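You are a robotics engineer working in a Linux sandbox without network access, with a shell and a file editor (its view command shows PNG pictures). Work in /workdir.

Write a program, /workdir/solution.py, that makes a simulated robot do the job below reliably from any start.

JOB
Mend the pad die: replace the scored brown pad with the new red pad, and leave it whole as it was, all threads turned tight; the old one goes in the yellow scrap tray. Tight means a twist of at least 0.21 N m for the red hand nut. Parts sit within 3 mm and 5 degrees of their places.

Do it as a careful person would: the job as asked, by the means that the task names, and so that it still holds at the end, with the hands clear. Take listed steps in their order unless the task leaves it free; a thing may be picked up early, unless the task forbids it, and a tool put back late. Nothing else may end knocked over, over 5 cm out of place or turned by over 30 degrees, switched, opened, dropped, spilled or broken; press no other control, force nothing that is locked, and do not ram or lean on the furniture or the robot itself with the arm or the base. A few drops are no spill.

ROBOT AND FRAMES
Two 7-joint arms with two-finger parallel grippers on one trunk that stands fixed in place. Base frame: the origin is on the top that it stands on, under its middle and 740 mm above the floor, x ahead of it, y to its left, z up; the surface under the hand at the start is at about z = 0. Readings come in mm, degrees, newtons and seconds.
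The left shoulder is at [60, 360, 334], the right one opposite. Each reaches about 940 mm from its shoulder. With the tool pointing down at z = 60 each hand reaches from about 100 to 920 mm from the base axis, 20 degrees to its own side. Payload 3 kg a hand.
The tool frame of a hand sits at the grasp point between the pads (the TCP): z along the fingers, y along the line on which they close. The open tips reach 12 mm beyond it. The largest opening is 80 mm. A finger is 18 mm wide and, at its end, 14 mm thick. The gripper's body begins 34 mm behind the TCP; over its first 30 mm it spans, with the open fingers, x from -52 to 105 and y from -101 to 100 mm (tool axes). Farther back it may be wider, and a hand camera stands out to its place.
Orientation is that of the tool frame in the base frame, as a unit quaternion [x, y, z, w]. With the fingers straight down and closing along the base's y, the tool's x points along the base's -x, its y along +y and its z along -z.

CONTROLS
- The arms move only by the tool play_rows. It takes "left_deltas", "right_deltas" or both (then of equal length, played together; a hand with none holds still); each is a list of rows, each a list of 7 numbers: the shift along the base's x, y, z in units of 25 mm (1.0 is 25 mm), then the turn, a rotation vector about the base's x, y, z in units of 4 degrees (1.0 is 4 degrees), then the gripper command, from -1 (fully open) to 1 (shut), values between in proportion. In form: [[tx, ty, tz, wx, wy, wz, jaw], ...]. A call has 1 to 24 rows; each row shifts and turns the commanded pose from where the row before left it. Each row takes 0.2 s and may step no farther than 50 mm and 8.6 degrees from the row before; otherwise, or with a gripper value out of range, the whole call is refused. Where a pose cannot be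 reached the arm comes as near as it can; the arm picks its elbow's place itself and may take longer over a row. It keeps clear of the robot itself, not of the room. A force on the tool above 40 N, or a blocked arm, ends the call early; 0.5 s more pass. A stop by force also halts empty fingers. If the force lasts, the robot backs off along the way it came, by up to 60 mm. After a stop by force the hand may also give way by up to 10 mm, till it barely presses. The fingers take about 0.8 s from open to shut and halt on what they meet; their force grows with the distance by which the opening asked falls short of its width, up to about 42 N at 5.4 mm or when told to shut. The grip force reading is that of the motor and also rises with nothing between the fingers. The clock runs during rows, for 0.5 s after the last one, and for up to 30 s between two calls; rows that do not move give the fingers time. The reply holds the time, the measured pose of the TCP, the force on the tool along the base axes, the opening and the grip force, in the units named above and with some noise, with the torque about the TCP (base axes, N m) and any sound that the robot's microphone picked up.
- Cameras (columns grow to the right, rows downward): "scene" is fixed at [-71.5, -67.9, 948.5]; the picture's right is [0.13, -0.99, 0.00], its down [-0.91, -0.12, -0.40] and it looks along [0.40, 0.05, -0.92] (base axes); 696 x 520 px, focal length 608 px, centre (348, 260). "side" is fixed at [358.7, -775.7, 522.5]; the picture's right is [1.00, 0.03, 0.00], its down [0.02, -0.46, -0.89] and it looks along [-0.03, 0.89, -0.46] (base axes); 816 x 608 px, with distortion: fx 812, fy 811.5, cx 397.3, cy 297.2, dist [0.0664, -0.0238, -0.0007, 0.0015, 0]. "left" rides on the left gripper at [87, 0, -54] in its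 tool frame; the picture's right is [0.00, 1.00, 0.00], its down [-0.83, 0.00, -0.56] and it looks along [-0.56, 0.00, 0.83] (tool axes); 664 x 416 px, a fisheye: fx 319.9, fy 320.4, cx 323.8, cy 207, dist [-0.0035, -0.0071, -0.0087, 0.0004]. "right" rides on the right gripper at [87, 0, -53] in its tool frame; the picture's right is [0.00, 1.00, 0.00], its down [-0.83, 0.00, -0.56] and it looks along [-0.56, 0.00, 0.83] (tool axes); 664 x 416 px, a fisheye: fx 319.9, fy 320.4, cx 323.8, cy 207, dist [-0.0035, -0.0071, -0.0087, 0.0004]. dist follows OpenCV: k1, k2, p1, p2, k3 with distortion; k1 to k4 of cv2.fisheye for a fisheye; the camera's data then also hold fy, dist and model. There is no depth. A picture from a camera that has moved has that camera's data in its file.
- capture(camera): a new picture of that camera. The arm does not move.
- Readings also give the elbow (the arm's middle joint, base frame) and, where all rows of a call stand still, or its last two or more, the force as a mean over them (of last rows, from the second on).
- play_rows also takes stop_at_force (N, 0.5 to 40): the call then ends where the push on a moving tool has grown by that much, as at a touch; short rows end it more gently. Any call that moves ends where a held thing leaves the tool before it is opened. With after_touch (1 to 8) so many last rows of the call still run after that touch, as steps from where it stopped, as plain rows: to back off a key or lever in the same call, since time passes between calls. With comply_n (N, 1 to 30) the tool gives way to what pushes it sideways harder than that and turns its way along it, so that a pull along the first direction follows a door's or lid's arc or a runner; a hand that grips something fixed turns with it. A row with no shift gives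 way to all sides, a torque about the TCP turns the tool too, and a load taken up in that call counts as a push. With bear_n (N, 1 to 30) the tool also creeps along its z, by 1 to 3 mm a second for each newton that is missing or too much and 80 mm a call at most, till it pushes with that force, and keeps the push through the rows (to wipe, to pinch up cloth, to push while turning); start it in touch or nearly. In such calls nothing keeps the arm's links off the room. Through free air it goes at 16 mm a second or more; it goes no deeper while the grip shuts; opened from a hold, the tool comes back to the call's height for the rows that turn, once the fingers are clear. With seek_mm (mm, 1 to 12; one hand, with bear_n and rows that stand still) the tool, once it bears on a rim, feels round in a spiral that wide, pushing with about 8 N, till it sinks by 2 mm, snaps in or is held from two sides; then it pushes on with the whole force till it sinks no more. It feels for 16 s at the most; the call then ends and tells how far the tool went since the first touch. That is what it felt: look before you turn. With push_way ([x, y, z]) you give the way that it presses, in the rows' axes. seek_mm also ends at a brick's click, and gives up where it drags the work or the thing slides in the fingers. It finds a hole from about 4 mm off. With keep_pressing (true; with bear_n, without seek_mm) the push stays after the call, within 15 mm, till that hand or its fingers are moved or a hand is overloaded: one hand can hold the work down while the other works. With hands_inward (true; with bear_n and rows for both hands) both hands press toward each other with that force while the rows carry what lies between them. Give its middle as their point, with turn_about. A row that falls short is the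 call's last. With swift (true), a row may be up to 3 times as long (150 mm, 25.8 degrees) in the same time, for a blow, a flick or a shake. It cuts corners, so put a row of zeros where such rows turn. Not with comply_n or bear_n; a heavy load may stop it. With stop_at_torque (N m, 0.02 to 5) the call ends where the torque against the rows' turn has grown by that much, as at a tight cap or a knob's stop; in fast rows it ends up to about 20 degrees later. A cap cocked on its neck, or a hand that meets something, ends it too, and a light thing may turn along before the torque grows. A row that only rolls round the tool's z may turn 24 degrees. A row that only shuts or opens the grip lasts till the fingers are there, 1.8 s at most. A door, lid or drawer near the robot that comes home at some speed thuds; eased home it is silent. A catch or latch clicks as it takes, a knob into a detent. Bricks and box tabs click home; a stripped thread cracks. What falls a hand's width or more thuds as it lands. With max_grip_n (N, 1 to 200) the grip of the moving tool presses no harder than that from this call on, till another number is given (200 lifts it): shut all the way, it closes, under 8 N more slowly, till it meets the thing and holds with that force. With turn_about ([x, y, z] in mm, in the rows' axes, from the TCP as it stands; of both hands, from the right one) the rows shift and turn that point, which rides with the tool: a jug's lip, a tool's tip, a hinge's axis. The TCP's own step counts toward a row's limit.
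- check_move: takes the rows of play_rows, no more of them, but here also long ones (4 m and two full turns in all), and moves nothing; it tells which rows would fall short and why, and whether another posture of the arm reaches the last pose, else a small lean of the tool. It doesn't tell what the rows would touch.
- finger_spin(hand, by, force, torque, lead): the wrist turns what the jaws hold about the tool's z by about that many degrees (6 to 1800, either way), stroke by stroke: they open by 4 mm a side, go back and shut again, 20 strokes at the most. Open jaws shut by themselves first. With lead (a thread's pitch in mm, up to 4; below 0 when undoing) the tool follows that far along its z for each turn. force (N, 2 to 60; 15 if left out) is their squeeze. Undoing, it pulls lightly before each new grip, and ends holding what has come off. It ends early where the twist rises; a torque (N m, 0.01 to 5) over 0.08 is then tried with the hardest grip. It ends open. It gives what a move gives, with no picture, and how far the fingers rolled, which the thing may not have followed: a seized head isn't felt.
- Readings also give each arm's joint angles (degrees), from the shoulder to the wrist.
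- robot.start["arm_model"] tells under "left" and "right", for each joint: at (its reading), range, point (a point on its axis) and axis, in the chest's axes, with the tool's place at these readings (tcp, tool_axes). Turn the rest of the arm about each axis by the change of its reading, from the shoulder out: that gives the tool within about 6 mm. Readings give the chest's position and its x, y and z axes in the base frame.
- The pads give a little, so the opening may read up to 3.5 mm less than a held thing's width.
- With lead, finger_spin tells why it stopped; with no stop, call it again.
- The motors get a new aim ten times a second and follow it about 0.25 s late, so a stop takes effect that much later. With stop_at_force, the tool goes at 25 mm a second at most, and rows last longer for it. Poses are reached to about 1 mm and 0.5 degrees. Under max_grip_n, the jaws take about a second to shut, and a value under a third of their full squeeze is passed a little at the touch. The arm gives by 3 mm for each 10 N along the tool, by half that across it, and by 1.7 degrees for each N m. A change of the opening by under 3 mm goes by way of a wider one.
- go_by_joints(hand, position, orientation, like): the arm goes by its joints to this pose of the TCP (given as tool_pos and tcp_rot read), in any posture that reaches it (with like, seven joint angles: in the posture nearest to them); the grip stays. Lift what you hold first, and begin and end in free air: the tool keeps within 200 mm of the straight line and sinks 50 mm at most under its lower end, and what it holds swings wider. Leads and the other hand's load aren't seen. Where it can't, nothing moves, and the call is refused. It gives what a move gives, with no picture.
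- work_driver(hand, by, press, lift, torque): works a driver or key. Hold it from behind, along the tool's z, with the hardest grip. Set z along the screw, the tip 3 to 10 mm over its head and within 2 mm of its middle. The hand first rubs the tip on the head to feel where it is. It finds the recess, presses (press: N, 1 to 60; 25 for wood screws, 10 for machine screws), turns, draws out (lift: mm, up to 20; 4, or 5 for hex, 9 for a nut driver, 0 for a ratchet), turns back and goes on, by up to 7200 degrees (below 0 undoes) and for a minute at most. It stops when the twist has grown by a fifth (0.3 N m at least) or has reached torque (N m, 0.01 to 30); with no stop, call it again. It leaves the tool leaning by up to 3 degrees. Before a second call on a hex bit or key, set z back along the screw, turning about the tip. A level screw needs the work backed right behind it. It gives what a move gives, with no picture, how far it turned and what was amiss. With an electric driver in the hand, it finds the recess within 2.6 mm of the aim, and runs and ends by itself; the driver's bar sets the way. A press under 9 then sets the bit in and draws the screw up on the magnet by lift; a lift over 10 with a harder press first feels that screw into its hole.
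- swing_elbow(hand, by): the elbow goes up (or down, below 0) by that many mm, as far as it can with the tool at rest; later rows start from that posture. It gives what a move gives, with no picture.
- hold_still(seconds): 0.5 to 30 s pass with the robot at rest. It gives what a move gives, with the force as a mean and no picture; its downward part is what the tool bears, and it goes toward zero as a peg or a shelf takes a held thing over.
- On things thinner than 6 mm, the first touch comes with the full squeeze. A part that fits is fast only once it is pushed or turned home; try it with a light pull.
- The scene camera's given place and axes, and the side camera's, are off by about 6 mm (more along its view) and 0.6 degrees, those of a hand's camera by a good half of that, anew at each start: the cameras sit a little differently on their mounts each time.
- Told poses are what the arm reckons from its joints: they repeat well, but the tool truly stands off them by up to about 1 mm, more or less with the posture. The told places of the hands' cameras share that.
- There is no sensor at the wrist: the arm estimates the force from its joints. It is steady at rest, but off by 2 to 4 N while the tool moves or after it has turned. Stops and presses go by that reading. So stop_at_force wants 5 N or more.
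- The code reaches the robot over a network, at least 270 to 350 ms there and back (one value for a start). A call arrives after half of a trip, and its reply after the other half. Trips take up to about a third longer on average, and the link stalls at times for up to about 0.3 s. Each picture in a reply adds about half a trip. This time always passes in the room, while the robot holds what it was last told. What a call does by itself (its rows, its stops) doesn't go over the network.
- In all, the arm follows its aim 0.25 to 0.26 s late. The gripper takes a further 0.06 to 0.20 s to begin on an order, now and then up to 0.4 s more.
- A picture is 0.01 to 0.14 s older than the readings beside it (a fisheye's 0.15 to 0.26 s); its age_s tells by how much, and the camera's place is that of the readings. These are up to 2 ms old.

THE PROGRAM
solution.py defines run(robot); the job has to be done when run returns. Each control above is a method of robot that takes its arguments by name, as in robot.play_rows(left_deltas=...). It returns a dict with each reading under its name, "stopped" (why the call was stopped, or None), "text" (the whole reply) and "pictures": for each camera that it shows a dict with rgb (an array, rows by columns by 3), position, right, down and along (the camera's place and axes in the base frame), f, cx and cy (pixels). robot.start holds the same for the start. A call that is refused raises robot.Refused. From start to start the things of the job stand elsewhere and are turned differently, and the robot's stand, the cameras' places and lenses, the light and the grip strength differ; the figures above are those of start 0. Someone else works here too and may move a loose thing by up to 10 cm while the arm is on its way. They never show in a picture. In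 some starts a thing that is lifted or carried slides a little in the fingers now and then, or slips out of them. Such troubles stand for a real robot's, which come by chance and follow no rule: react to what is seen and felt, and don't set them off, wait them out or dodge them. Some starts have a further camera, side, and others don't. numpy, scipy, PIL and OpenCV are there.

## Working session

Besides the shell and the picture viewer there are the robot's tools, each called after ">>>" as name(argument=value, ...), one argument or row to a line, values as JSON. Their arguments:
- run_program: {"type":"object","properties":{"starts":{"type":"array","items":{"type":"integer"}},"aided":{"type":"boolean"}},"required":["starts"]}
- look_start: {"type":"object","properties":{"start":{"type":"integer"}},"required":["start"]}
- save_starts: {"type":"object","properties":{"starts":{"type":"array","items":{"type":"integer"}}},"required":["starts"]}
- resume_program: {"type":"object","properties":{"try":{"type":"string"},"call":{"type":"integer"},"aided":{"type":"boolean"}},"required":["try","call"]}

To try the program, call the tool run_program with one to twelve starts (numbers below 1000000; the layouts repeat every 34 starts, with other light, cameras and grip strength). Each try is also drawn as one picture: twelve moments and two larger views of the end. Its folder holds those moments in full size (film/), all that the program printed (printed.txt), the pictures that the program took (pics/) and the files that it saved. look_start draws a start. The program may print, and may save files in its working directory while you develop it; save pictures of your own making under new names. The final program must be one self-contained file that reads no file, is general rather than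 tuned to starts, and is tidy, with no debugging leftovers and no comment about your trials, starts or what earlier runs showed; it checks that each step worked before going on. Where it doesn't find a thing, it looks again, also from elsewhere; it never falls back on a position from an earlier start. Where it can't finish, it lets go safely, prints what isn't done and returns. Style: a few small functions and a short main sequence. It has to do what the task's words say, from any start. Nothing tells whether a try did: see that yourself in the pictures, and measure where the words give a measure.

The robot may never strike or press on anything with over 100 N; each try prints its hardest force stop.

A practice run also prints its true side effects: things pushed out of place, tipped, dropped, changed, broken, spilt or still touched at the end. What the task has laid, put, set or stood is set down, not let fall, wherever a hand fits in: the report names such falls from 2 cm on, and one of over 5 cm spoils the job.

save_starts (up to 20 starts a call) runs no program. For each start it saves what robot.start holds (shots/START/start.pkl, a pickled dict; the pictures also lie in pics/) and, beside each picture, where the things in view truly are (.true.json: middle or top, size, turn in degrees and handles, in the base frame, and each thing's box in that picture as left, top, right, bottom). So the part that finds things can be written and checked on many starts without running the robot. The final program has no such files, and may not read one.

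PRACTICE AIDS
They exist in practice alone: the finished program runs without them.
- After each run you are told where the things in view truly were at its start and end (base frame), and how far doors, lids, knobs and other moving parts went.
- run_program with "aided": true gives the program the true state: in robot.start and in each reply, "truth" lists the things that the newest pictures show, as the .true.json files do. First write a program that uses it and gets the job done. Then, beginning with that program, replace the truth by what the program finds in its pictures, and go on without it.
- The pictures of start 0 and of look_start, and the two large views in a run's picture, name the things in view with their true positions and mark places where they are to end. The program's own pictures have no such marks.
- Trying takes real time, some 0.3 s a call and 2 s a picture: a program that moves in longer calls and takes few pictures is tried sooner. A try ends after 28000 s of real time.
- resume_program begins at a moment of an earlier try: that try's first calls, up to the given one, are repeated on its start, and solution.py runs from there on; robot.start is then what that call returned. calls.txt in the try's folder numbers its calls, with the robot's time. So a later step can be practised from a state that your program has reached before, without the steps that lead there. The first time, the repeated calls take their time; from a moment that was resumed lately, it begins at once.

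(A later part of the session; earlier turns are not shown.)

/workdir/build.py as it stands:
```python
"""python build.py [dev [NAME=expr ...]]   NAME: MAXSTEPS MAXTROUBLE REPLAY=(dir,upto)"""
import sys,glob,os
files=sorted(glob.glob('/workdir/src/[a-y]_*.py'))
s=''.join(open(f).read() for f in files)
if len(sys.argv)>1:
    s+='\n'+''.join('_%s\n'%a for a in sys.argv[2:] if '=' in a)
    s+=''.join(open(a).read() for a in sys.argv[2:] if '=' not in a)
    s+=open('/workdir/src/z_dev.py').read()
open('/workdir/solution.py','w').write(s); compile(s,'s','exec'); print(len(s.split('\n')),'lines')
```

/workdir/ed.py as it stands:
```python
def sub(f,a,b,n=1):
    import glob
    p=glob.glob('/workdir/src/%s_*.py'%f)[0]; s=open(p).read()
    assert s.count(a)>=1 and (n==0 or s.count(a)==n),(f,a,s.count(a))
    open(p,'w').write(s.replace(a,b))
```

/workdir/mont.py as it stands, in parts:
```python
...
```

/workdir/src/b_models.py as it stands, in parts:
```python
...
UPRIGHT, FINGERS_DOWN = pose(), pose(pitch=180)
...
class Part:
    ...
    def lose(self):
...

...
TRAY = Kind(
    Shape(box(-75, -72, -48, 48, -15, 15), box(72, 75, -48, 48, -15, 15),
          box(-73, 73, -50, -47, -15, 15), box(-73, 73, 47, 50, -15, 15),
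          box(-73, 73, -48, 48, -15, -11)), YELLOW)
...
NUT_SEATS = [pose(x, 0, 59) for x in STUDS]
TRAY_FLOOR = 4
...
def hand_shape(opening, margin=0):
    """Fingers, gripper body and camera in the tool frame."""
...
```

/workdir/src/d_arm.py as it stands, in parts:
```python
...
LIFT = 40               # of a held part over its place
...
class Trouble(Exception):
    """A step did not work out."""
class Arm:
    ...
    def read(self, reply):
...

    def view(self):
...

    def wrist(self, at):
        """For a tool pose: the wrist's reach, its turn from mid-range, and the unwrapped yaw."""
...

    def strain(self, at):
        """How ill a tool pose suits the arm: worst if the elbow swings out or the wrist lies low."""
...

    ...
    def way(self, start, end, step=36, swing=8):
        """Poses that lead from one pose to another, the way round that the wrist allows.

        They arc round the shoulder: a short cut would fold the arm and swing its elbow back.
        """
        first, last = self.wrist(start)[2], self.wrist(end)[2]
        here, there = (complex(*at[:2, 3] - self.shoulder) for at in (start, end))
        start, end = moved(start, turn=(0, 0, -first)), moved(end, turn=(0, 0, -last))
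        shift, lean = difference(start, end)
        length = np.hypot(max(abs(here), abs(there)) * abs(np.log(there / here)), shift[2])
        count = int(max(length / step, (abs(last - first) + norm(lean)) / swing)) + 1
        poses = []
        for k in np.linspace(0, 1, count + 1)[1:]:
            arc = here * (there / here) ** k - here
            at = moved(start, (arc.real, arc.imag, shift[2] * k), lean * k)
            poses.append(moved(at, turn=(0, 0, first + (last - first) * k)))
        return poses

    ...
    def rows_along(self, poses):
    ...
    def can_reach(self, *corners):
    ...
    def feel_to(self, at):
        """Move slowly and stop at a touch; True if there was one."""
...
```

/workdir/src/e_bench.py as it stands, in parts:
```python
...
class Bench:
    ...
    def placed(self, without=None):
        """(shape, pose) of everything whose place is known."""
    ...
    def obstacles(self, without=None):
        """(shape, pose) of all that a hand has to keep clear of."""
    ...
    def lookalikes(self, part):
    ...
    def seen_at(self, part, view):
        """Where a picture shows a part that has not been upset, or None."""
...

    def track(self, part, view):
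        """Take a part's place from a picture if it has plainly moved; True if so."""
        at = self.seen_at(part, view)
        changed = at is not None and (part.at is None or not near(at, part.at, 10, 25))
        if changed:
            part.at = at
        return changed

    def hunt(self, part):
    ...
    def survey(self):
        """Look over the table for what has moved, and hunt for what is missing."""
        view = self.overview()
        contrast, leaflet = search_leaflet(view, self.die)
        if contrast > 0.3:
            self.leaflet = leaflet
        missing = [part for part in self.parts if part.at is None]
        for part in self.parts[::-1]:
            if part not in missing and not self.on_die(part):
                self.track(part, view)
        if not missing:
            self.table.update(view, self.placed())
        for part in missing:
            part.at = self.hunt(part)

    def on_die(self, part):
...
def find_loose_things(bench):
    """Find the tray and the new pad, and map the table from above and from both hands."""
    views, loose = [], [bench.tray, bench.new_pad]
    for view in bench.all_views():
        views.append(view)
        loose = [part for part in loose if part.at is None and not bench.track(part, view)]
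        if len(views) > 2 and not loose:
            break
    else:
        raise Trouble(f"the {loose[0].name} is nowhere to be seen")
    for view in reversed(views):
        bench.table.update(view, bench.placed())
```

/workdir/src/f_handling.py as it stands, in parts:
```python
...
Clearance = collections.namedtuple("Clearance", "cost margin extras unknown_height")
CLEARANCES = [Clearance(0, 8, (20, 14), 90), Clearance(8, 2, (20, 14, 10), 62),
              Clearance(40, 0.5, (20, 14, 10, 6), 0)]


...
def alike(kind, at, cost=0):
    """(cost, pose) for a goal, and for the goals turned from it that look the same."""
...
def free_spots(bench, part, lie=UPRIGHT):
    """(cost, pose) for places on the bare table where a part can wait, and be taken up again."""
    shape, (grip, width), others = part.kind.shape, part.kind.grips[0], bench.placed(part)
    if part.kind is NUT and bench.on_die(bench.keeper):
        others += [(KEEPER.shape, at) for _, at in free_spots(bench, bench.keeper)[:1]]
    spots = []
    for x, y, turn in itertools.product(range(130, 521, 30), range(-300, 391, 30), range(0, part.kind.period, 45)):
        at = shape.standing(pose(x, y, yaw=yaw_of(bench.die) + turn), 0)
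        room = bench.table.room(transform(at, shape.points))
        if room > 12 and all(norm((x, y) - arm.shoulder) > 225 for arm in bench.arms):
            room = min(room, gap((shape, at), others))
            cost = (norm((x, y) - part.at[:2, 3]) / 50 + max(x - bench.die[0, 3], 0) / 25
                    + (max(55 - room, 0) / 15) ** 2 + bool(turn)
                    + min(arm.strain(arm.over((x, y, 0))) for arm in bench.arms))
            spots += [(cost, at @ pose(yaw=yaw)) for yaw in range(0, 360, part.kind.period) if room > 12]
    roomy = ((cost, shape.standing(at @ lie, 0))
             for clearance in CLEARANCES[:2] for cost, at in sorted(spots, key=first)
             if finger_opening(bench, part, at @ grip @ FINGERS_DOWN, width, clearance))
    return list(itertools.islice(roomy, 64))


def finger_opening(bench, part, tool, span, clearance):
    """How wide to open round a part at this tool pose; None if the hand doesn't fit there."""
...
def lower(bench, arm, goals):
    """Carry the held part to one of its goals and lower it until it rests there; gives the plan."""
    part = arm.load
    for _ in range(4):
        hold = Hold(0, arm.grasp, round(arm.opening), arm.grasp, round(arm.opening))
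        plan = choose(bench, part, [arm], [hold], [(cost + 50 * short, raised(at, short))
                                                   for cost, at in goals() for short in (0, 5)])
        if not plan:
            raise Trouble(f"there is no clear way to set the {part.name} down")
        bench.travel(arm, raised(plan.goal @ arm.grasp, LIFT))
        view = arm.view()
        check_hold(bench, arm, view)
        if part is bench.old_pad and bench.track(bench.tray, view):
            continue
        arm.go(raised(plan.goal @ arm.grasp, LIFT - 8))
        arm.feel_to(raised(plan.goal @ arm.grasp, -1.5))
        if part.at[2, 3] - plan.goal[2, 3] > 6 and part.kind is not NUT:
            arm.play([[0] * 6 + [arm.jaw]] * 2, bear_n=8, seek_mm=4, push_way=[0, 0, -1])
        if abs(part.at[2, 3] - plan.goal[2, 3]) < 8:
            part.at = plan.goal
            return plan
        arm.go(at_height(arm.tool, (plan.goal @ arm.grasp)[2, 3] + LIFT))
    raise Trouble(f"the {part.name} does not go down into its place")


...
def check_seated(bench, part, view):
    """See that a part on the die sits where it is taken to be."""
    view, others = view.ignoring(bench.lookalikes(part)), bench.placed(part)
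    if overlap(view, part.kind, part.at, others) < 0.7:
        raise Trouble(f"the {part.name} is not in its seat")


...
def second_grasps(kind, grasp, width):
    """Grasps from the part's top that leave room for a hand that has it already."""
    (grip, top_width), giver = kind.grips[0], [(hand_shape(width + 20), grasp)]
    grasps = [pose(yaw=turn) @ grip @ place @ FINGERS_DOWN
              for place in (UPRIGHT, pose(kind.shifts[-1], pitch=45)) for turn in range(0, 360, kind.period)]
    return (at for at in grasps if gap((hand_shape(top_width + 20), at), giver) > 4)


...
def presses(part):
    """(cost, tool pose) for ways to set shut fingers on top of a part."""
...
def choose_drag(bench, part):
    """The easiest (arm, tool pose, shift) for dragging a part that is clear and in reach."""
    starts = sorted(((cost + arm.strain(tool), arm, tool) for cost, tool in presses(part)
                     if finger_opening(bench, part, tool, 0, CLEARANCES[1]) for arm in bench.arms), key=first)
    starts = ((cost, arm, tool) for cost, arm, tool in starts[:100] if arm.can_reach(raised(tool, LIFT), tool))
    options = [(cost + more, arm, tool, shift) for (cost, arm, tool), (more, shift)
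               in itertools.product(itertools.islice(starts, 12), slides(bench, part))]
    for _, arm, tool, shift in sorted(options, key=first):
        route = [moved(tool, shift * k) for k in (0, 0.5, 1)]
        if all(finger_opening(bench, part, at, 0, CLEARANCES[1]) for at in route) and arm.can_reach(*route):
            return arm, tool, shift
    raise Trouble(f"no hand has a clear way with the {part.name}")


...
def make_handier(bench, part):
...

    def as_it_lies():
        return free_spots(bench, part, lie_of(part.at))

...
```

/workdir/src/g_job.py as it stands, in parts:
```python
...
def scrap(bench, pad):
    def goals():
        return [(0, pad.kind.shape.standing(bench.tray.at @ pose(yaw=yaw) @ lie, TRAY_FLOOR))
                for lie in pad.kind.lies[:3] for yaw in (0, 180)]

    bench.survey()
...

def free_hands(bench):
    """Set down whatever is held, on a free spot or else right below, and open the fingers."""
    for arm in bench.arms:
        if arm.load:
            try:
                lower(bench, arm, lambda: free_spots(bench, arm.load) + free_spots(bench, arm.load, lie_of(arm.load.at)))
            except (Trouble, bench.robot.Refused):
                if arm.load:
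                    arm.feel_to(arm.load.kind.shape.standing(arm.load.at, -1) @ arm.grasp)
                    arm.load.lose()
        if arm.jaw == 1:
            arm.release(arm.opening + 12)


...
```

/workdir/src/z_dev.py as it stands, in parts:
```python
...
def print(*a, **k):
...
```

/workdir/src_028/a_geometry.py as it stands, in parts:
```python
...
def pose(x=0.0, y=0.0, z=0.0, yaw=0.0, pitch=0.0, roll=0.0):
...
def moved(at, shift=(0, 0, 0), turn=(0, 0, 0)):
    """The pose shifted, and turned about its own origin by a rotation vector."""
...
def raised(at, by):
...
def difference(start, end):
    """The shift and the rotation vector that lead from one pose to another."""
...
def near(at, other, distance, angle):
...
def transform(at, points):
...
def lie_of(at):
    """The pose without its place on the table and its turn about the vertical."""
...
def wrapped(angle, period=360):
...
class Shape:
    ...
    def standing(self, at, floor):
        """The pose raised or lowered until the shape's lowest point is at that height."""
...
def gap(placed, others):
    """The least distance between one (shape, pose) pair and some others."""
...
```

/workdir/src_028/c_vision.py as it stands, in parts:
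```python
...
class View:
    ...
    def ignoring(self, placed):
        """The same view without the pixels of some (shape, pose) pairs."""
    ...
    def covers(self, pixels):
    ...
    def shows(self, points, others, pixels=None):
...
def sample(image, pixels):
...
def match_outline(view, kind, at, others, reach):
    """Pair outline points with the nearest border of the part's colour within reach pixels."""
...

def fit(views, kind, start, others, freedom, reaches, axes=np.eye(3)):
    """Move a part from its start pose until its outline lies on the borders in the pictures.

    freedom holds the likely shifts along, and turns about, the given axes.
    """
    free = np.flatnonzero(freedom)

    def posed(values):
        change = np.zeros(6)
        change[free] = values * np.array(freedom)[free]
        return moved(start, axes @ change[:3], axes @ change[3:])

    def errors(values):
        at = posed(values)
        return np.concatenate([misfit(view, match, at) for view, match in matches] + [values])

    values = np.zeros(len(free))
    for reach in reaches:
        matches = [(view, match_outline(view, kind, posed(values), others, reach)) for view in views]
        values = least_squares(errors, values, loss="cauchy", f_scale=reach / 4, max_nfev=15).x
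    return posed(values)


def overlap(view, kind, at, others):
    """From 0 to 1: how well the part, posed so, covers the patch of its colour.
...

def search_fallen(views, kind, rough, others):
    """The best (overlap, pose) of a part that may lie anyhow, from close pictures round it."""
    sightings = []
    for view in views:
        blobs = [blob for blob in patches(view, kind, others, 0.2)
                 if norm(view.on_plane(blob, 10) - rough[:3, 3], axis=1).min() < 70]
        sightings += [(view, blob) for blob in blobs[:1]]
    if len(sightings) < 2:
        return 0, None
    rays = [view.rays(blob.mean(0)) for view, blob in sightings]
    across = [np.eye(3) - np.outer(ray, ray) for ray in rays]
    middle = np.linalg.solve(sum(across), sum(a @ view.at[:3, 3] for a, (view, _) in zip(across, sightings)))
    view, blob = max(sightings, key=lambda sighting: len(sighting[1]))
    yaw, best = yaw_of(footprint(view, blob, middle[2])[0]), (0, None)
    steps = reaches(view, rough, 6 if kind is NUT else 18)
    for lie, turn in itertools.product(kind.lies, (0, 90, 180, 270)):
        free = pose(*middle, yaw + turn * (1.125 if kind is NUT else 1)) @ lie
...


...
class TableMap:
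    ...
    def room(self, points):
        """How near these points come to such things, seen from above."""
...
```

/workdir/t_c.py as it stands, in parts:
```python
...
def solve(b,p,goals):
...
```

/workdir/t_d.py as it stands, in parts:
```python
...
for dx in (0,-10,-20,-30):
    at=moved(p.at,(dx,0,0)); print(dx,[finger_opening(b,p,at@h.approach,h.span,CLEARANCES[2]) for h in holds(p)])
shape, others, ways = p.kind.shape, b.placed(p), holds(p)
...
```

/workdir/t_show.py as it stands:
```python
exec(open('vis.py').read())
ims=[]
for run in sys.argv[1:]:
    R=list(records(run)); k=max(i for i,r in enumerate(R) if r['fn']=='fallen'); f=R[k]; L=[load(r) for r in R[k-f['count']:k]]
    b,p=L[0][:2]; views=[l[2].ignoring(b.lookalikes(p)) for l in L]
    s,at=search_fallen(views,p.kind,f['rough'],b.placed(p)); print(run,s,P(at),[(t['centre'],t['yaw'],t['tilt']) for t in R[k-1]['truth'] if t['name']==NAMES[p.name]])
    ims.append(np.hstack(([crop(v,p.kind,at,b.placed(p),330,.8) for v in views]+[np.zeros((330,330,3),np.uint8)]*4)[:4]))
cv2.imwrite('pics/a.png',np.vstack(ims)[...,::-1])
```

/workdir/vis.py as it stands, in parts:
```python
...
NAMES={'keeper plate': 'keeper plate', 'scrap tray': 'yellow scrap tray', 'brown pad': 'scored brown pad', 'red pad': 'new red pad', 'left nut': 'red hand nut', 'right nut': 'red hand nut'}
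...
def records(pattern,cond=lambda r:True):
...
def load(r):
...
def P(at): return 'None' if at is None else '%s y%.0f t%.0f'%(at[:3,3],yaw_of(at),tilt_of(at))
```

View /workdir/pics/a.png

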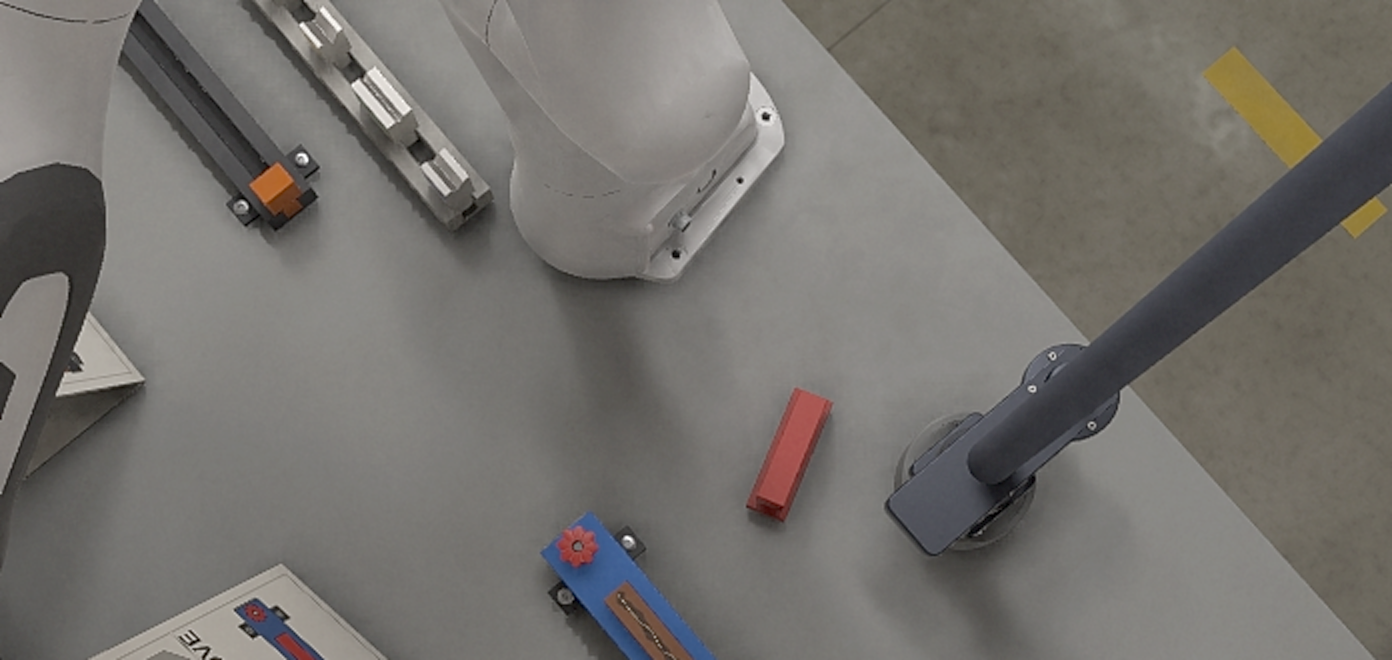

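```bash
cd /workdir && rm -f pics/a.png && python - <<'E'
import cv2,glob,numpy as np
f=[x for x in sorted(glob.glob('runs/028_start8[012]/pics/*_scene.png')) if '/000' not in x]
pick=[next(x for x in f if 'start8%d'%k in x) for k in range(3)]
ims=[cv2.resize(cv2.imread(x),(640,480)) for x in pick]
cv2.imwrite('pics/a.png',np.uint8(255*(np.hstack(ims)/255.)**0.7))
E
```

```text
(no output)
```

View /workdir/pics/a.png

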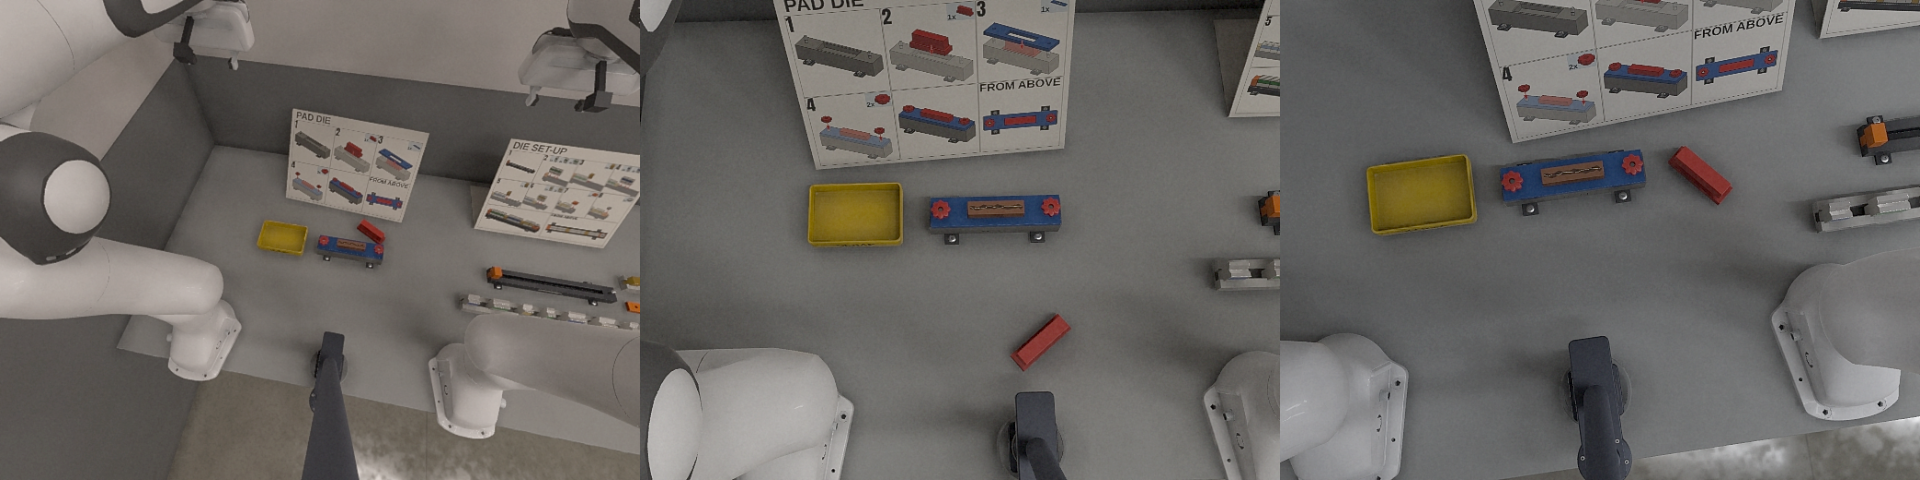

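```bash
cd /workdir && cat > /tmp/e2.py <<'E'
import sys; sys.path.insert(0,'/workdir')
from ed import sub
# --- behaviour
sub('e','''    def track(self, part, view):
        """Take a part's place from a picture if it has plainly moved; True if so."""
        at = self.seen_at(part, view)
        changed = at is not None and (part.at is None or not near(at, part.at, 10, 25))
        if changed:
            part.at = at
        return changed
''','''    def track(self, view, held=None):
        """Follow the loose parts that a picture shows to have moved; True if there are any."""
        changed = False
        for part in self.parts[::-1]:
            if part.at is not None and part is not held and not self.on_die(part):
                at = self.seen_at(part, view)
                if at is not None and near(at, part.at, 150, 180) and not near(at, part.at, 10, 25):
                    part.at, changed = at, True
        return changed
''')
sub('e','''        missing = [part for part in self.parts if part.at is None]
        for part in self.parts[::-1]:
            if part not in missing and not self.on_die(part):
                self.track(part, view)
''','''        self.track(view)
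        missing = [part for part in self.parts if part.at is None]
''')
sub('e','''        loose = [part for part in loose if part.at is None and not bench.track(part, view)]
''','''        for part in loose:
            part.at = bench.seen_at(part, view)
        loose = [part for part in loose if part.at is None]
''')
sub('f','''        if part is bench.old_pad and bench.track(bench.tray, view):
''','''        if bench.track(view, part):
''')
sub('f','''    if overlap(view, part.kind, part.at, others) < 0.7:
''','''    seated, proud = (overlap(view, part.kind, raised(part.at, z), others) for z in (0, 6))
    if seated < max(0.65, proud - 0.04):
''')
sub('g','''        return [(0, pad.kind.shape.standing(bench.tray.at @ pose(yaw=yaw) @ lie, TRAY_FLOOR))
                for lie in pad.kind.lies[:3] for yaw in (0, 180)]
''','''        return [(abs(wrapped(yaw, 180)),
                 pad.kind.shape.standing(bench.tray.at @ pose(yaw=yaw) @ lie, TRAY_FLOOR))
                for lie in pad.kind.lies[:3] for yaw in (-30, 0, 30, 150, 180, 210)]
''')
E
python /tmp/e2.py; awk 'length>100{print FILENAME":"FNR": "$0}' src/[a-y]*.py; python -m pyflakes --version; python -m pycodestyle --version; python --version
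```

```text
src/a_geometry.py:152:             distance = max(min(distance, shape.distance(at, transform(other_at, other.points)).min()), 0)
src/c_vision.py:168:         matches = [(view, match_outline(view, kind, posed(values), others, reach)) for view in views]
src/c_vision.py:235:     middle = np.linalg.solve(sum(across), sum(a @ view.at[:3, 3] for a, (view, _) in zip(across, sightings)))
src/c_vision.py:281:         light = np.where(view.covers(pixels), np.log(sample(view.rgb, pixels).min(2) + 0.02), np.nan)
src/d_arm.py:50:         """How ill a tool pose suits the arm: worst if the elbow swings out or the wrist lies low."""
src/d_arm.py:86:         return self.rows_along([moved(self.tool, shift * k, turn * k) for k in np.linspace(0, 1, 21)[1:]])
src/e_bench.py:83:                 if gap((hand_shape(80, 15), tool), self.obstacles()) > 0 and arm.can_reach(raised(tool, 50), tool):
src/e_bench.py:117:                 if self.table.room(rough[None, :3, 3]) > 0 and not any(near(rough, at, 30, 180) for at in tried):
src/f_handling.py:49:     for x, y, turn in itertools.product(range(130, 521, 30), range(-300, 391, 30), range(0, part.kind.period, 45)):
src/f_handling.py:57:             spots += [(cost, at @ pose(yaw=yaw)) for yaw in range(0, 360, part.kind.period) if room > 12]
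src/f_handling.py:79:     """The easiest plan for taking a part to one of the goals that is clear and in reach, or None."""
src/f_handling.py:86:                 options += [(total + clearance.cost, clearance, arm, hold, goal) for clearance in CLEARANCES]
src/f_handling.py:128:     """Bring open fingers round a part, following it if it has moved; gives the plan, if there is one."""
src/f_handling.py:154:     part.at = fit([view], part.kind, part.at, bench.placed(part), slide, (24, 12, 6, 3, 3), arm.tool[:3, :3])
src/f_handling.py:243:               for place in (UPRIGHT, pose(kind.shifts[-1], pitch=45)) for turn in range(0, 360, kind.period)]
src/f_handling.py:290:     for shift, yaw, lean in itertools.product(part.kind.shifts, range(0, 360, 20), (0, -15, -30, 45)):
src/f_handling.py:299:     """(cost, shift) for the free ways along which a part can slide to where a hand fits round it."""
src/f_handling.py:305:             if gap((shape, raised(at, 3)), others) < 1 or not bench.table.room(transform(at, shape.points)):
src/f_handling.py:307:             fitting = sum(bool(finger_opening(bench, part, at @ hold.approach, hold.span, CLEARANCES[1]))
src/f_handling.py:310:                 yield (distance + norm((at - bench.die)[:2, 3])) / 20 - 30 * fitting / len(ways), shift
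src/f_handling.py:316:                      if finger_opening(bench, part, tool, 0, CLEARANCES[1]) for arm in bench.arms), key=first)
src/f_handling.py:317:     starts = ((cost, arm, tool) for cost, arm, tool in starts[:100] if arm.can_reach(raised(tool, LIFT), tool))
src/f_handling.py:322:         if all(finger_opening(bench, part, at, 0, CLEARANCES[1]) for at in route) and arm.can_reach(*route):
src/f_handling.py:357:     elif tilt_of(part.at) > 30 and (plan := reach_for(bench, part, lambda: [(0, raised(part.at, LIFT))], passable_hold)):
src/f_handling.py:375:     return min((bench.die @ seat for seat in NUT_SEATS), key=lambda at: norm(difference(at, nut.at)[0]))
src/g_job.py:49:                 lower(bench, arm, lambda: free_spots(bench, arm.load) + free_spots(bench, arm.load, lie_of(arm.load.at)))
Python 3.13.15
python3.13: No module named pyflakes
python3.13: No module named pycodestyle
```

```bash
cd /workdir && cat > t_f.py <<'E'
exec(open('vis.py').read())
n=0;t0=time.time()
for r in records(sys.argv[1],lambda r:r['fn']=='held'):
    b,p,v,t=load(r); old={q:q.at for q in b.parts}; n+=1
    if b.track(v,p):
        for q in b.parts:
            if q.at is not old[q]: print(r['run'],r['file'],p.name,'->',q.name,P(old[q]),P(q.at),[(t['centre'],t['yaw']) for t in r['truth'] if t['name']==NAMES[q.name] and 'centre' in t],flush=True)
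print(n,time.time()-t0)
E
(python t_f.py '031*' > o1.txt 2>&1 &  python t_f.py '02[28]*' > o2.txt 2>&1; wait); cat o1.txt o2.txt | cut -c1-250
```

```text
031_start84 437_right left nut -> brown pad [367.1 314.5  24. ] y-90 t0 [367.4 361.6  24. ] y-90 t0 [([367.0, 314.0, 24.0], -90.0)]
031_start90 370_right right nut -> scrap tray [365.9 215.1  15. ] y90 t0 [363.7 225.1  15. ] y90 t0 [([365.0, 215.0, 15.0], -90.0)]
031_start94 358_right right nut -> brown pad [364.7 167.4  24. ] y-90 t0 [364.9 150.8  24. ] y-90 t0 [([365.0, 167.0, 24.0], -90.0)]
266 100.20193910598755
022_start111 188_right brown pad -> red pad [ 234.3 -253.5   20. ] y80 t0 [ 228.2 -261.6   20. ] y78 t0 [([234.0, -254.0, 20.0], -100.0)]
022_start112 306_right left nut -> brown pad [268.1 164.   24. ] y-90 t0 [269.3 216.1  24. ] y-91 t0 [([268.0, 164.0, 24.0], -90.0)]
028_start81 212_left red pad -> scrap tray [364.9 267.   15. ] y90 t0 [370.1 276.9  15. ] y90 t0 [([365.0, 265.0, 15.0], -90.0)]
028_start82 308_right left nut -> brown pad [316.8 218.2  24. ] y-90 t0 [317.7 267.9  24. ] y-90 t0 [([317.0, 219.0, 24.0], -90.0)]
277 121.48584938049316
```

```bash
cd /workdir && cat > t_g.py <<'E'
exec(open('vis.py').read())
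K={tuple(l.split()[:2]) for f in ('o1.txt','o2.txt') for l in open(f)}
for r in records('0[23]*',lambda r:r['fn']=='held' and ((r['run'],r['file']) in K or r['part']=='brown pad' and r['run']>'028')):
    b,p,v,t=load(r); old={q:q.at for q in b.parts}
    if (r['run'],r['file']) not in K:
        if near(p.at,b.tray.at,70,180): print('%.2f'%v.shows(transform(b.tray.at,TRAY.shape.points),[]).mean(),end=' ')
        continue
    b.track(v,p)
    for q in b.parts:
        if q.at is not old[q]: print('\n',r['run'],q.name,['%.2f %.2f'%(overlap(v.ignoring(b.lookalikes(q)),q.kind,a,b.placed(q)),v.shows(transform(a,q.kind.shape.points),[]).mean()) for a in (old[q],q.at)])
E
python t_g.py
```

```text
 022_start111 red pad ['0.61 0.31', '0.71 0.24']

 022_start112 brown pad ['0.71 1.00', '0.81 0.88']
0.80 0.80 0.80 0.82 0.84 
 028_start81 scrap tray ['0.78 0.37', '0.97 0.32']
0.81 
 028_start82 brown pad ['0.80 1.00', '0.84 0.88']
0.85 0.78 
 031_start84 brown pad ['0.70 1.00', '0.82 0.89']
0.92 0.83 0.81 0.86 0.81 0.85 
 031_start90 scrap tray ['0.90 0.71', '0.90 0.74']
0.80 0.86 0.93 0.80 
 031_start94 brown pad ['0.84 0.75', '0.83 0.83']
```

```bash
cd /workdir && cat > /tmp/e3.py <<'E'
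import sys; sys.path.insert(0,'/workdir')
from ed import sub
sub('e','''    def track(self, view, held=None):
        """Follow the loose parts that a picture shows to have moved; True if there are any."""
        changed = False
        for part in self.parts[::-1]:
            if part.at is not None and part is not held and not self.on_die(part):
                at = self.seen_at(part, view)
                if at is not None and near(at, part.at, 150, 180) and not near(at, part.at, 10, 25):
                    part.at, changed = at, True
        return changed
''','''    def likeness(self, part, at, view):
        return overlap(view.ignoring(self.lookalikes(part)), part.kind, at, self.placed(part))

    def track(self, view, held=None):
        """Follow the loose parts that have plainly moved in a picture; True if there are any."""
        changed = False
        for part in self.parts[::-1]:
            loose = part.at is not None and part is not held and not self.on_die(part)
            at = self.seen_at(part, view) if loose else None
            if (at is not None and near(at, part.at, 150, 180) and not near(at, part.at, 10, 25)
                    and self.likeness(part, at, view) > self.likeness(part, part.at, view) + 0.2):
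                part.at, changed = at, True
        return changed
''')
sub('f','''    view, others = view.ignoring(bench.lookalikes(part)), bench.placed(part)
    seated, proud = (overlap(view, part.kind, raised(part.at, z), others) for z in (0, 6))
''','''    seated, proud = (bench.likeness(part, raised(part.at, z), view) for z in (0, 6))
''')
# --- layout only
sub('a','''            distance = max(min(distance, shape.distance(at, transform(other_at, other.points)).min()), 0)
''','''            back = shape.distance(at, transform(other_at, other.points)).min()
            distance = np.clip(back, 0, distance)
''')
sub('c','''def fit(views, kind, start, others, freedom, reaches, axes=np.eye(3)):''','''def fit(views, kind, start, others, freedom, steps, axes=np.eye(3)):''')
sub('c','''    freedom holds the likely shifts along, and turns about, the given axes.
''','''    freedom holds the likely shifts along, and turns about, the given axes;
    steps holds the search width of each round.
''')
sub('c','''    for reach in reaches:
        matches = [(view, match_outline(view, kind, posed(values), others, reach)) for view in views]
''','''    for reach in steps:
        guess = posed(values)
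        matches = [(view, match_outline(view, kind, guess, others, reach)) for view in views]
''')
sub('c','''def search_fallen(views, kind, rough, others):''','''def triangulate(sightings):
    """The point nearest to the lines of sight through some (view, patch) pairs."""
    rays = [view.rays(blob.mean(0)) for view, blob in sightings]
    across = [np.eye(3) - np.outer(ray, ray) for ray in rays]
    pulls = [matrix @ view.at[:3, 3] for matrix, (view, _) in zip(across, sightings)]
    return np.linalg.lstsq(sum(across), sum(pulls), rcond=None)[0]


def search_fallen(views, kind, rough, others):''')
sub('c','''    rays = [view.rays(blob.mean(0)) for view, blob in sightings]
    across = [np.eye(3) - np.outer(ray, ray) for ray in rays]
    middle = np.linalg.solve(sum(across), sum(a @ view.at[:3, 3] for a, (view, _) in zip(across, sightings)))
''','''    middle = triangulate(sightings)
''')
sub('c','''        light = np.where(view.covers(pixels), np.log(sample(view.rgb, pixels).min(2) + 0.02), np.nan)
''','''        light = np.log(sample(view.rgb, pixels).min(2) + 0.02)
        light[~view.covers(pixels)] = np.nan
''')
sub('d','''"""How ill a tool pose suits the arm: worst if the elbow swings out or the wrist lies low."""''','''"""How ill a tool pose suits the arm: worst with the elbow out or the wrist low."""''')
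sub('d','''        return self.rows_along([moved(self.tool, shift * k, turn * k) for k in np.linspace(0, 1, 21)[1:]])
''','''        shares = np.linspace(0, 1, 21)[1:]
        return self.rows_along([moved(self.tool, shift * k, turn * k) for k in shares])
''')
sub('d','''        first, last = self.wrist(start)[2], self.wrist(end)[2]
''','''        yaw, end_yaw = self.wrist(start)[2], self.wrist(end)[2]
''')
sub('d','''turn=(0, 0, -first)), moved(end, turn=(0, 0, -last))''','''turn=(0, 0, -yaw)), moved(end, turn=(0, 0, -end_yaw))''')
sub('d','''abs(last - first)''','''abs(end_yaw - yaw)''')
sub('d','''first + (last - first) * k''','''yaw + (end_yaw - yaw) * k''')
sub('e','''                if gap((hand_shape(80, 15), tool), self.obstacles()) > 0 and arm.can_reach(raised(tool, 50), tool):
''','''                clear = gap((hand_shape(80, 15), tool), self.obstacles()) > 0
                if clear and arm.can_reach(raised(tool, 50), tool):
''')
sub('e','''                if self.table.room(rough[None, :3, 3]) > 0 and not any(near(rough, at, 30, 180) for at in tried):
''','''                on_table = self.table.room(rough[None, :3, 3]) > 0
                if on_table and not any(near(rough, at, 30, 180) for at in tried):
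''')
sub('f','''    for x, y, turn in itertools.product(range(130, 521, 30), range(-300, 391, 30), range(0, part.kind.period, 45)):
''','''    for x, y, turn in itertools.product(
            range(130, 521, 30), range(-300, 391, 30), range(0, part.kind.period, 45)):
''')
sub('f','''            spots += [(cost, at @ pose(yaw=yaw)) for yaw in range(0, 360, part.kind.period) if room > 12]
''','''            spots += [(cost, goal) for _, goal in alike(part.kind, at) if room > 12]
''')
sub('f','''"""The easiest plan for taking a part to one of the goals that is clear and in reach, or None."""''','''"""The easiest plan, clear and in reach, for taking a part to one of the goals, or None."""''')
sub('f','''                options += [(total + clearance.cost, clearance, arm, hold, goal) for clearance in CLEARANCES]
''','''                options += [(total + clearance.cost, clearance, arm, hold, goal)
                            for clearance in (ROOMY, SNUG, TIGHT)]
''')
sub('f','''CLEARANCES = [Clearance(0, 8, (20, 14), 90), Clearance(8, 2, (20, 14, 10), 62),
              Clearance(40, 0.5, (20, 14, 10, 6), 0)]
''','''ROOMY = Clearance(0, 8, (20, 14), 90)
SNUG = Clearance(8, 2, (20, 14, 10), 62)
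TIGHT = Clearance(40, 0.5, (20, 14, 10, 6), 0)
''')
sub('f','CLEARANCES[:2]','(ROOMY, SNUG)')
sub('f','CLEARANCES[1]','SNUG',0)
sub('f','''"""Bring open fingers round a part, following it if it has moved; gives the plan, if there is one."""''','''"""Bring open fingers round a part, following it if it moves; gives the plan, or None."""''')
sub('f','''    part.at = fit([view], part.kind, part.at, bench.placed(part), slide, (24, 12, 6, 3, 3), arm.tool[:3, :3])
''','''    part.at = fit([view], part.kind, part.at, bench.placed(part), slide,
                  steps=(24, 12, 6, 3, 3), axes=arm.tool[:3, :3])
''')
sub('f','''    grasps = [pose(yaw=turn) @ grip @ place @ FINGERS_DOWN
              for place in (UPRIGHT, pose(kind.shifts[-1], pitch=45)) for turn in range(0, 360, kind.period)]
''','''    grasps = [pose(yaw=turn) @ grip @ place @ FINGERS_DOWN
              for place in (UPRIGHT, pose(kind.shifts[-1], pitch=45))
              for turn in range(0, 360, kind.period)]
''')
sub('f','''    for shift, yaw, lean in itertools.product(part.kind.shifts, range(0, 360, 20), (0, -15, -30, 45)):
''','''    for shift, yaw, lean in itertools.product(
            part.kind.shifts, range(0, 360, 20), (0, -15, -30, 45)):
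''')
sub('f','''"""(cost, shift) for the free ways along which a part can slide to where a hand fits round it."""''','''"""(cost, shift) for free ways along which a part can slide to where a hand fits round it."""''')
sub('f','''            if gap((shape, raised(at, 3)), others) < 1 or not bench.table.room(transform(at, shape.points)):
''','''            room = bench.table.room(transform(at, shape.points))
            if not room or gap((shape, raised(at, 3)), others) < 1:
''')
sub('f','''                yield (distance + norm((at - bench.die)[:2, 3])) / 20 - 30 * fitting / len(ways), shift
''','''                way_to_die = distance + norm((at - bench.die)[:2, 3])
                yield way_to_die / 20 - 30 * fitting / len(ways), shift
''')
sub('f','''    starts = sorted(((cost + arm.strain(tool), arm, tool) for cost, tool in presses(part)
                     if finger_opening(bench, part, tool, 0, SNUG) for arm in bench.arms), key=first)
    starts = ((cost, arm, tool) for cost, arm, tool in starts[:100] if arm.can_reach(raised(tool, LIFT), tool))
''','''    starts = [(cost + arm.strain(tool), arm, tool) for cost, tool in presses(part)
              if finger_opening(bench, part, tool, 0, SNUG) for arm in bench.arms]
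    starts = ((cost, arm, tool) for cost, arm, tool in sorted(starts, key=first)[:100]
              if arm.can_reach(raised(tool, LIFT), tool))
''')
sub('f','''    def as_it_lies():
''','''    def lifted():
        return [(0, raised(part.at, LIFT))]

    def as_it_lies():
''')
sub('f','''lambda: [(0, raised(part.at, LIFT))], passable_hold''','''lifted, passable_hold''')
sub('f','''    return min((bench.die @ seat for seat in NUT_SEATS), key=lambda at: norm(difference(at, nut.at)[0]))
''','''    seats = [bench.die @ seat for seat in NUT_SEATS]
    return min(seats, key=lambda at: norm(difference(at, nut.at)[0]))
''')
sub('g','''def free_hands(bench):
    """Set down whatever is held, on a free spot or else right below, and open the fingers."""
    for arm in bench.arms:
        if arm.load:
            try:
                lower(bench, arm, lambda: free_spots(bench, arm.load) + free_spots(bench, arm.load, lie_of(arm.load.at)))
            except (Trouble, bench.robot.Refused):
                if arm.load:
                    arm.feel_to(arm.load.kind.shape.standing(arm.load.at, -1) @ arm.grasp)
                    arm.load.lose()
        if arm.jaw == 1:
''','''def lower_anywhere(bench, arm):
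    """Lower the held part onto a free spot, or else onto what is right below."""
    part, lie = arm.load, lie_of(arm.load.at)
    try:
        lower(bench, arm, lambda: free_spots(bench, part) + free_spots(bench, part, lie))
    except (Trouble, bench.robot.Refused):
        if arm.load:
            arm.feel_to(part.kind.shape.standing(part.at, -1) @ arm.grasp)
            part.lose()


def free_hands(bench):
    for arm in bench.arms:
        if arm.load:
            lower_anywhere(bench, arm)
        if arm.jaw == 1:
''')
E
python /tmp/e3.py; awk 'length>100{print FILENAME":"FNR": "$0}' src/[a-y]*.py; sed -i 's/CLEARANCES\[1\]/SNUG/g; s/CLEARANCES\[2\]/TIGHT/g; s/CLEARANCES/(ROOMY,SNUG,TIGHT)/g' t_*.py; (python t_f.py '031*' > o1.txt 2>&1 &  python t_c.py 0 1 '022_start10*' > o2.txt 2>&1; wait); cat o1.txt o2.txt | cut -c1-250; python t_show.py 031_start93; python build.py dev MAXTROUBLE=6
```

```text
266 92.32459115982056
103 [  83.6 -103.6   20. ] y27 t0 drag[75.  0.] t0 okl0 19s
106 [ 163.5 -262.4   20. ] y138 t0 drag[-21. 118.] t30 okl1 17s
031_start93 0.986708126367044 [391.3  -4.4  14.2] y72 t101 [([391.0, -4.0, 15.0], -108.0, 101)]
1617 lines
```

```bash
cd /workdir && python - <<'E'
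from ed import sub
sub('f','''            return
    raise Trouble(f"the {nut.name} does not come off")''','''            return
    nut.lose()
    raise Trouble(f"the {nut.name} does not come off")''')
E
python build.py && cp -r src src_034
```

```text
1490 lines
```

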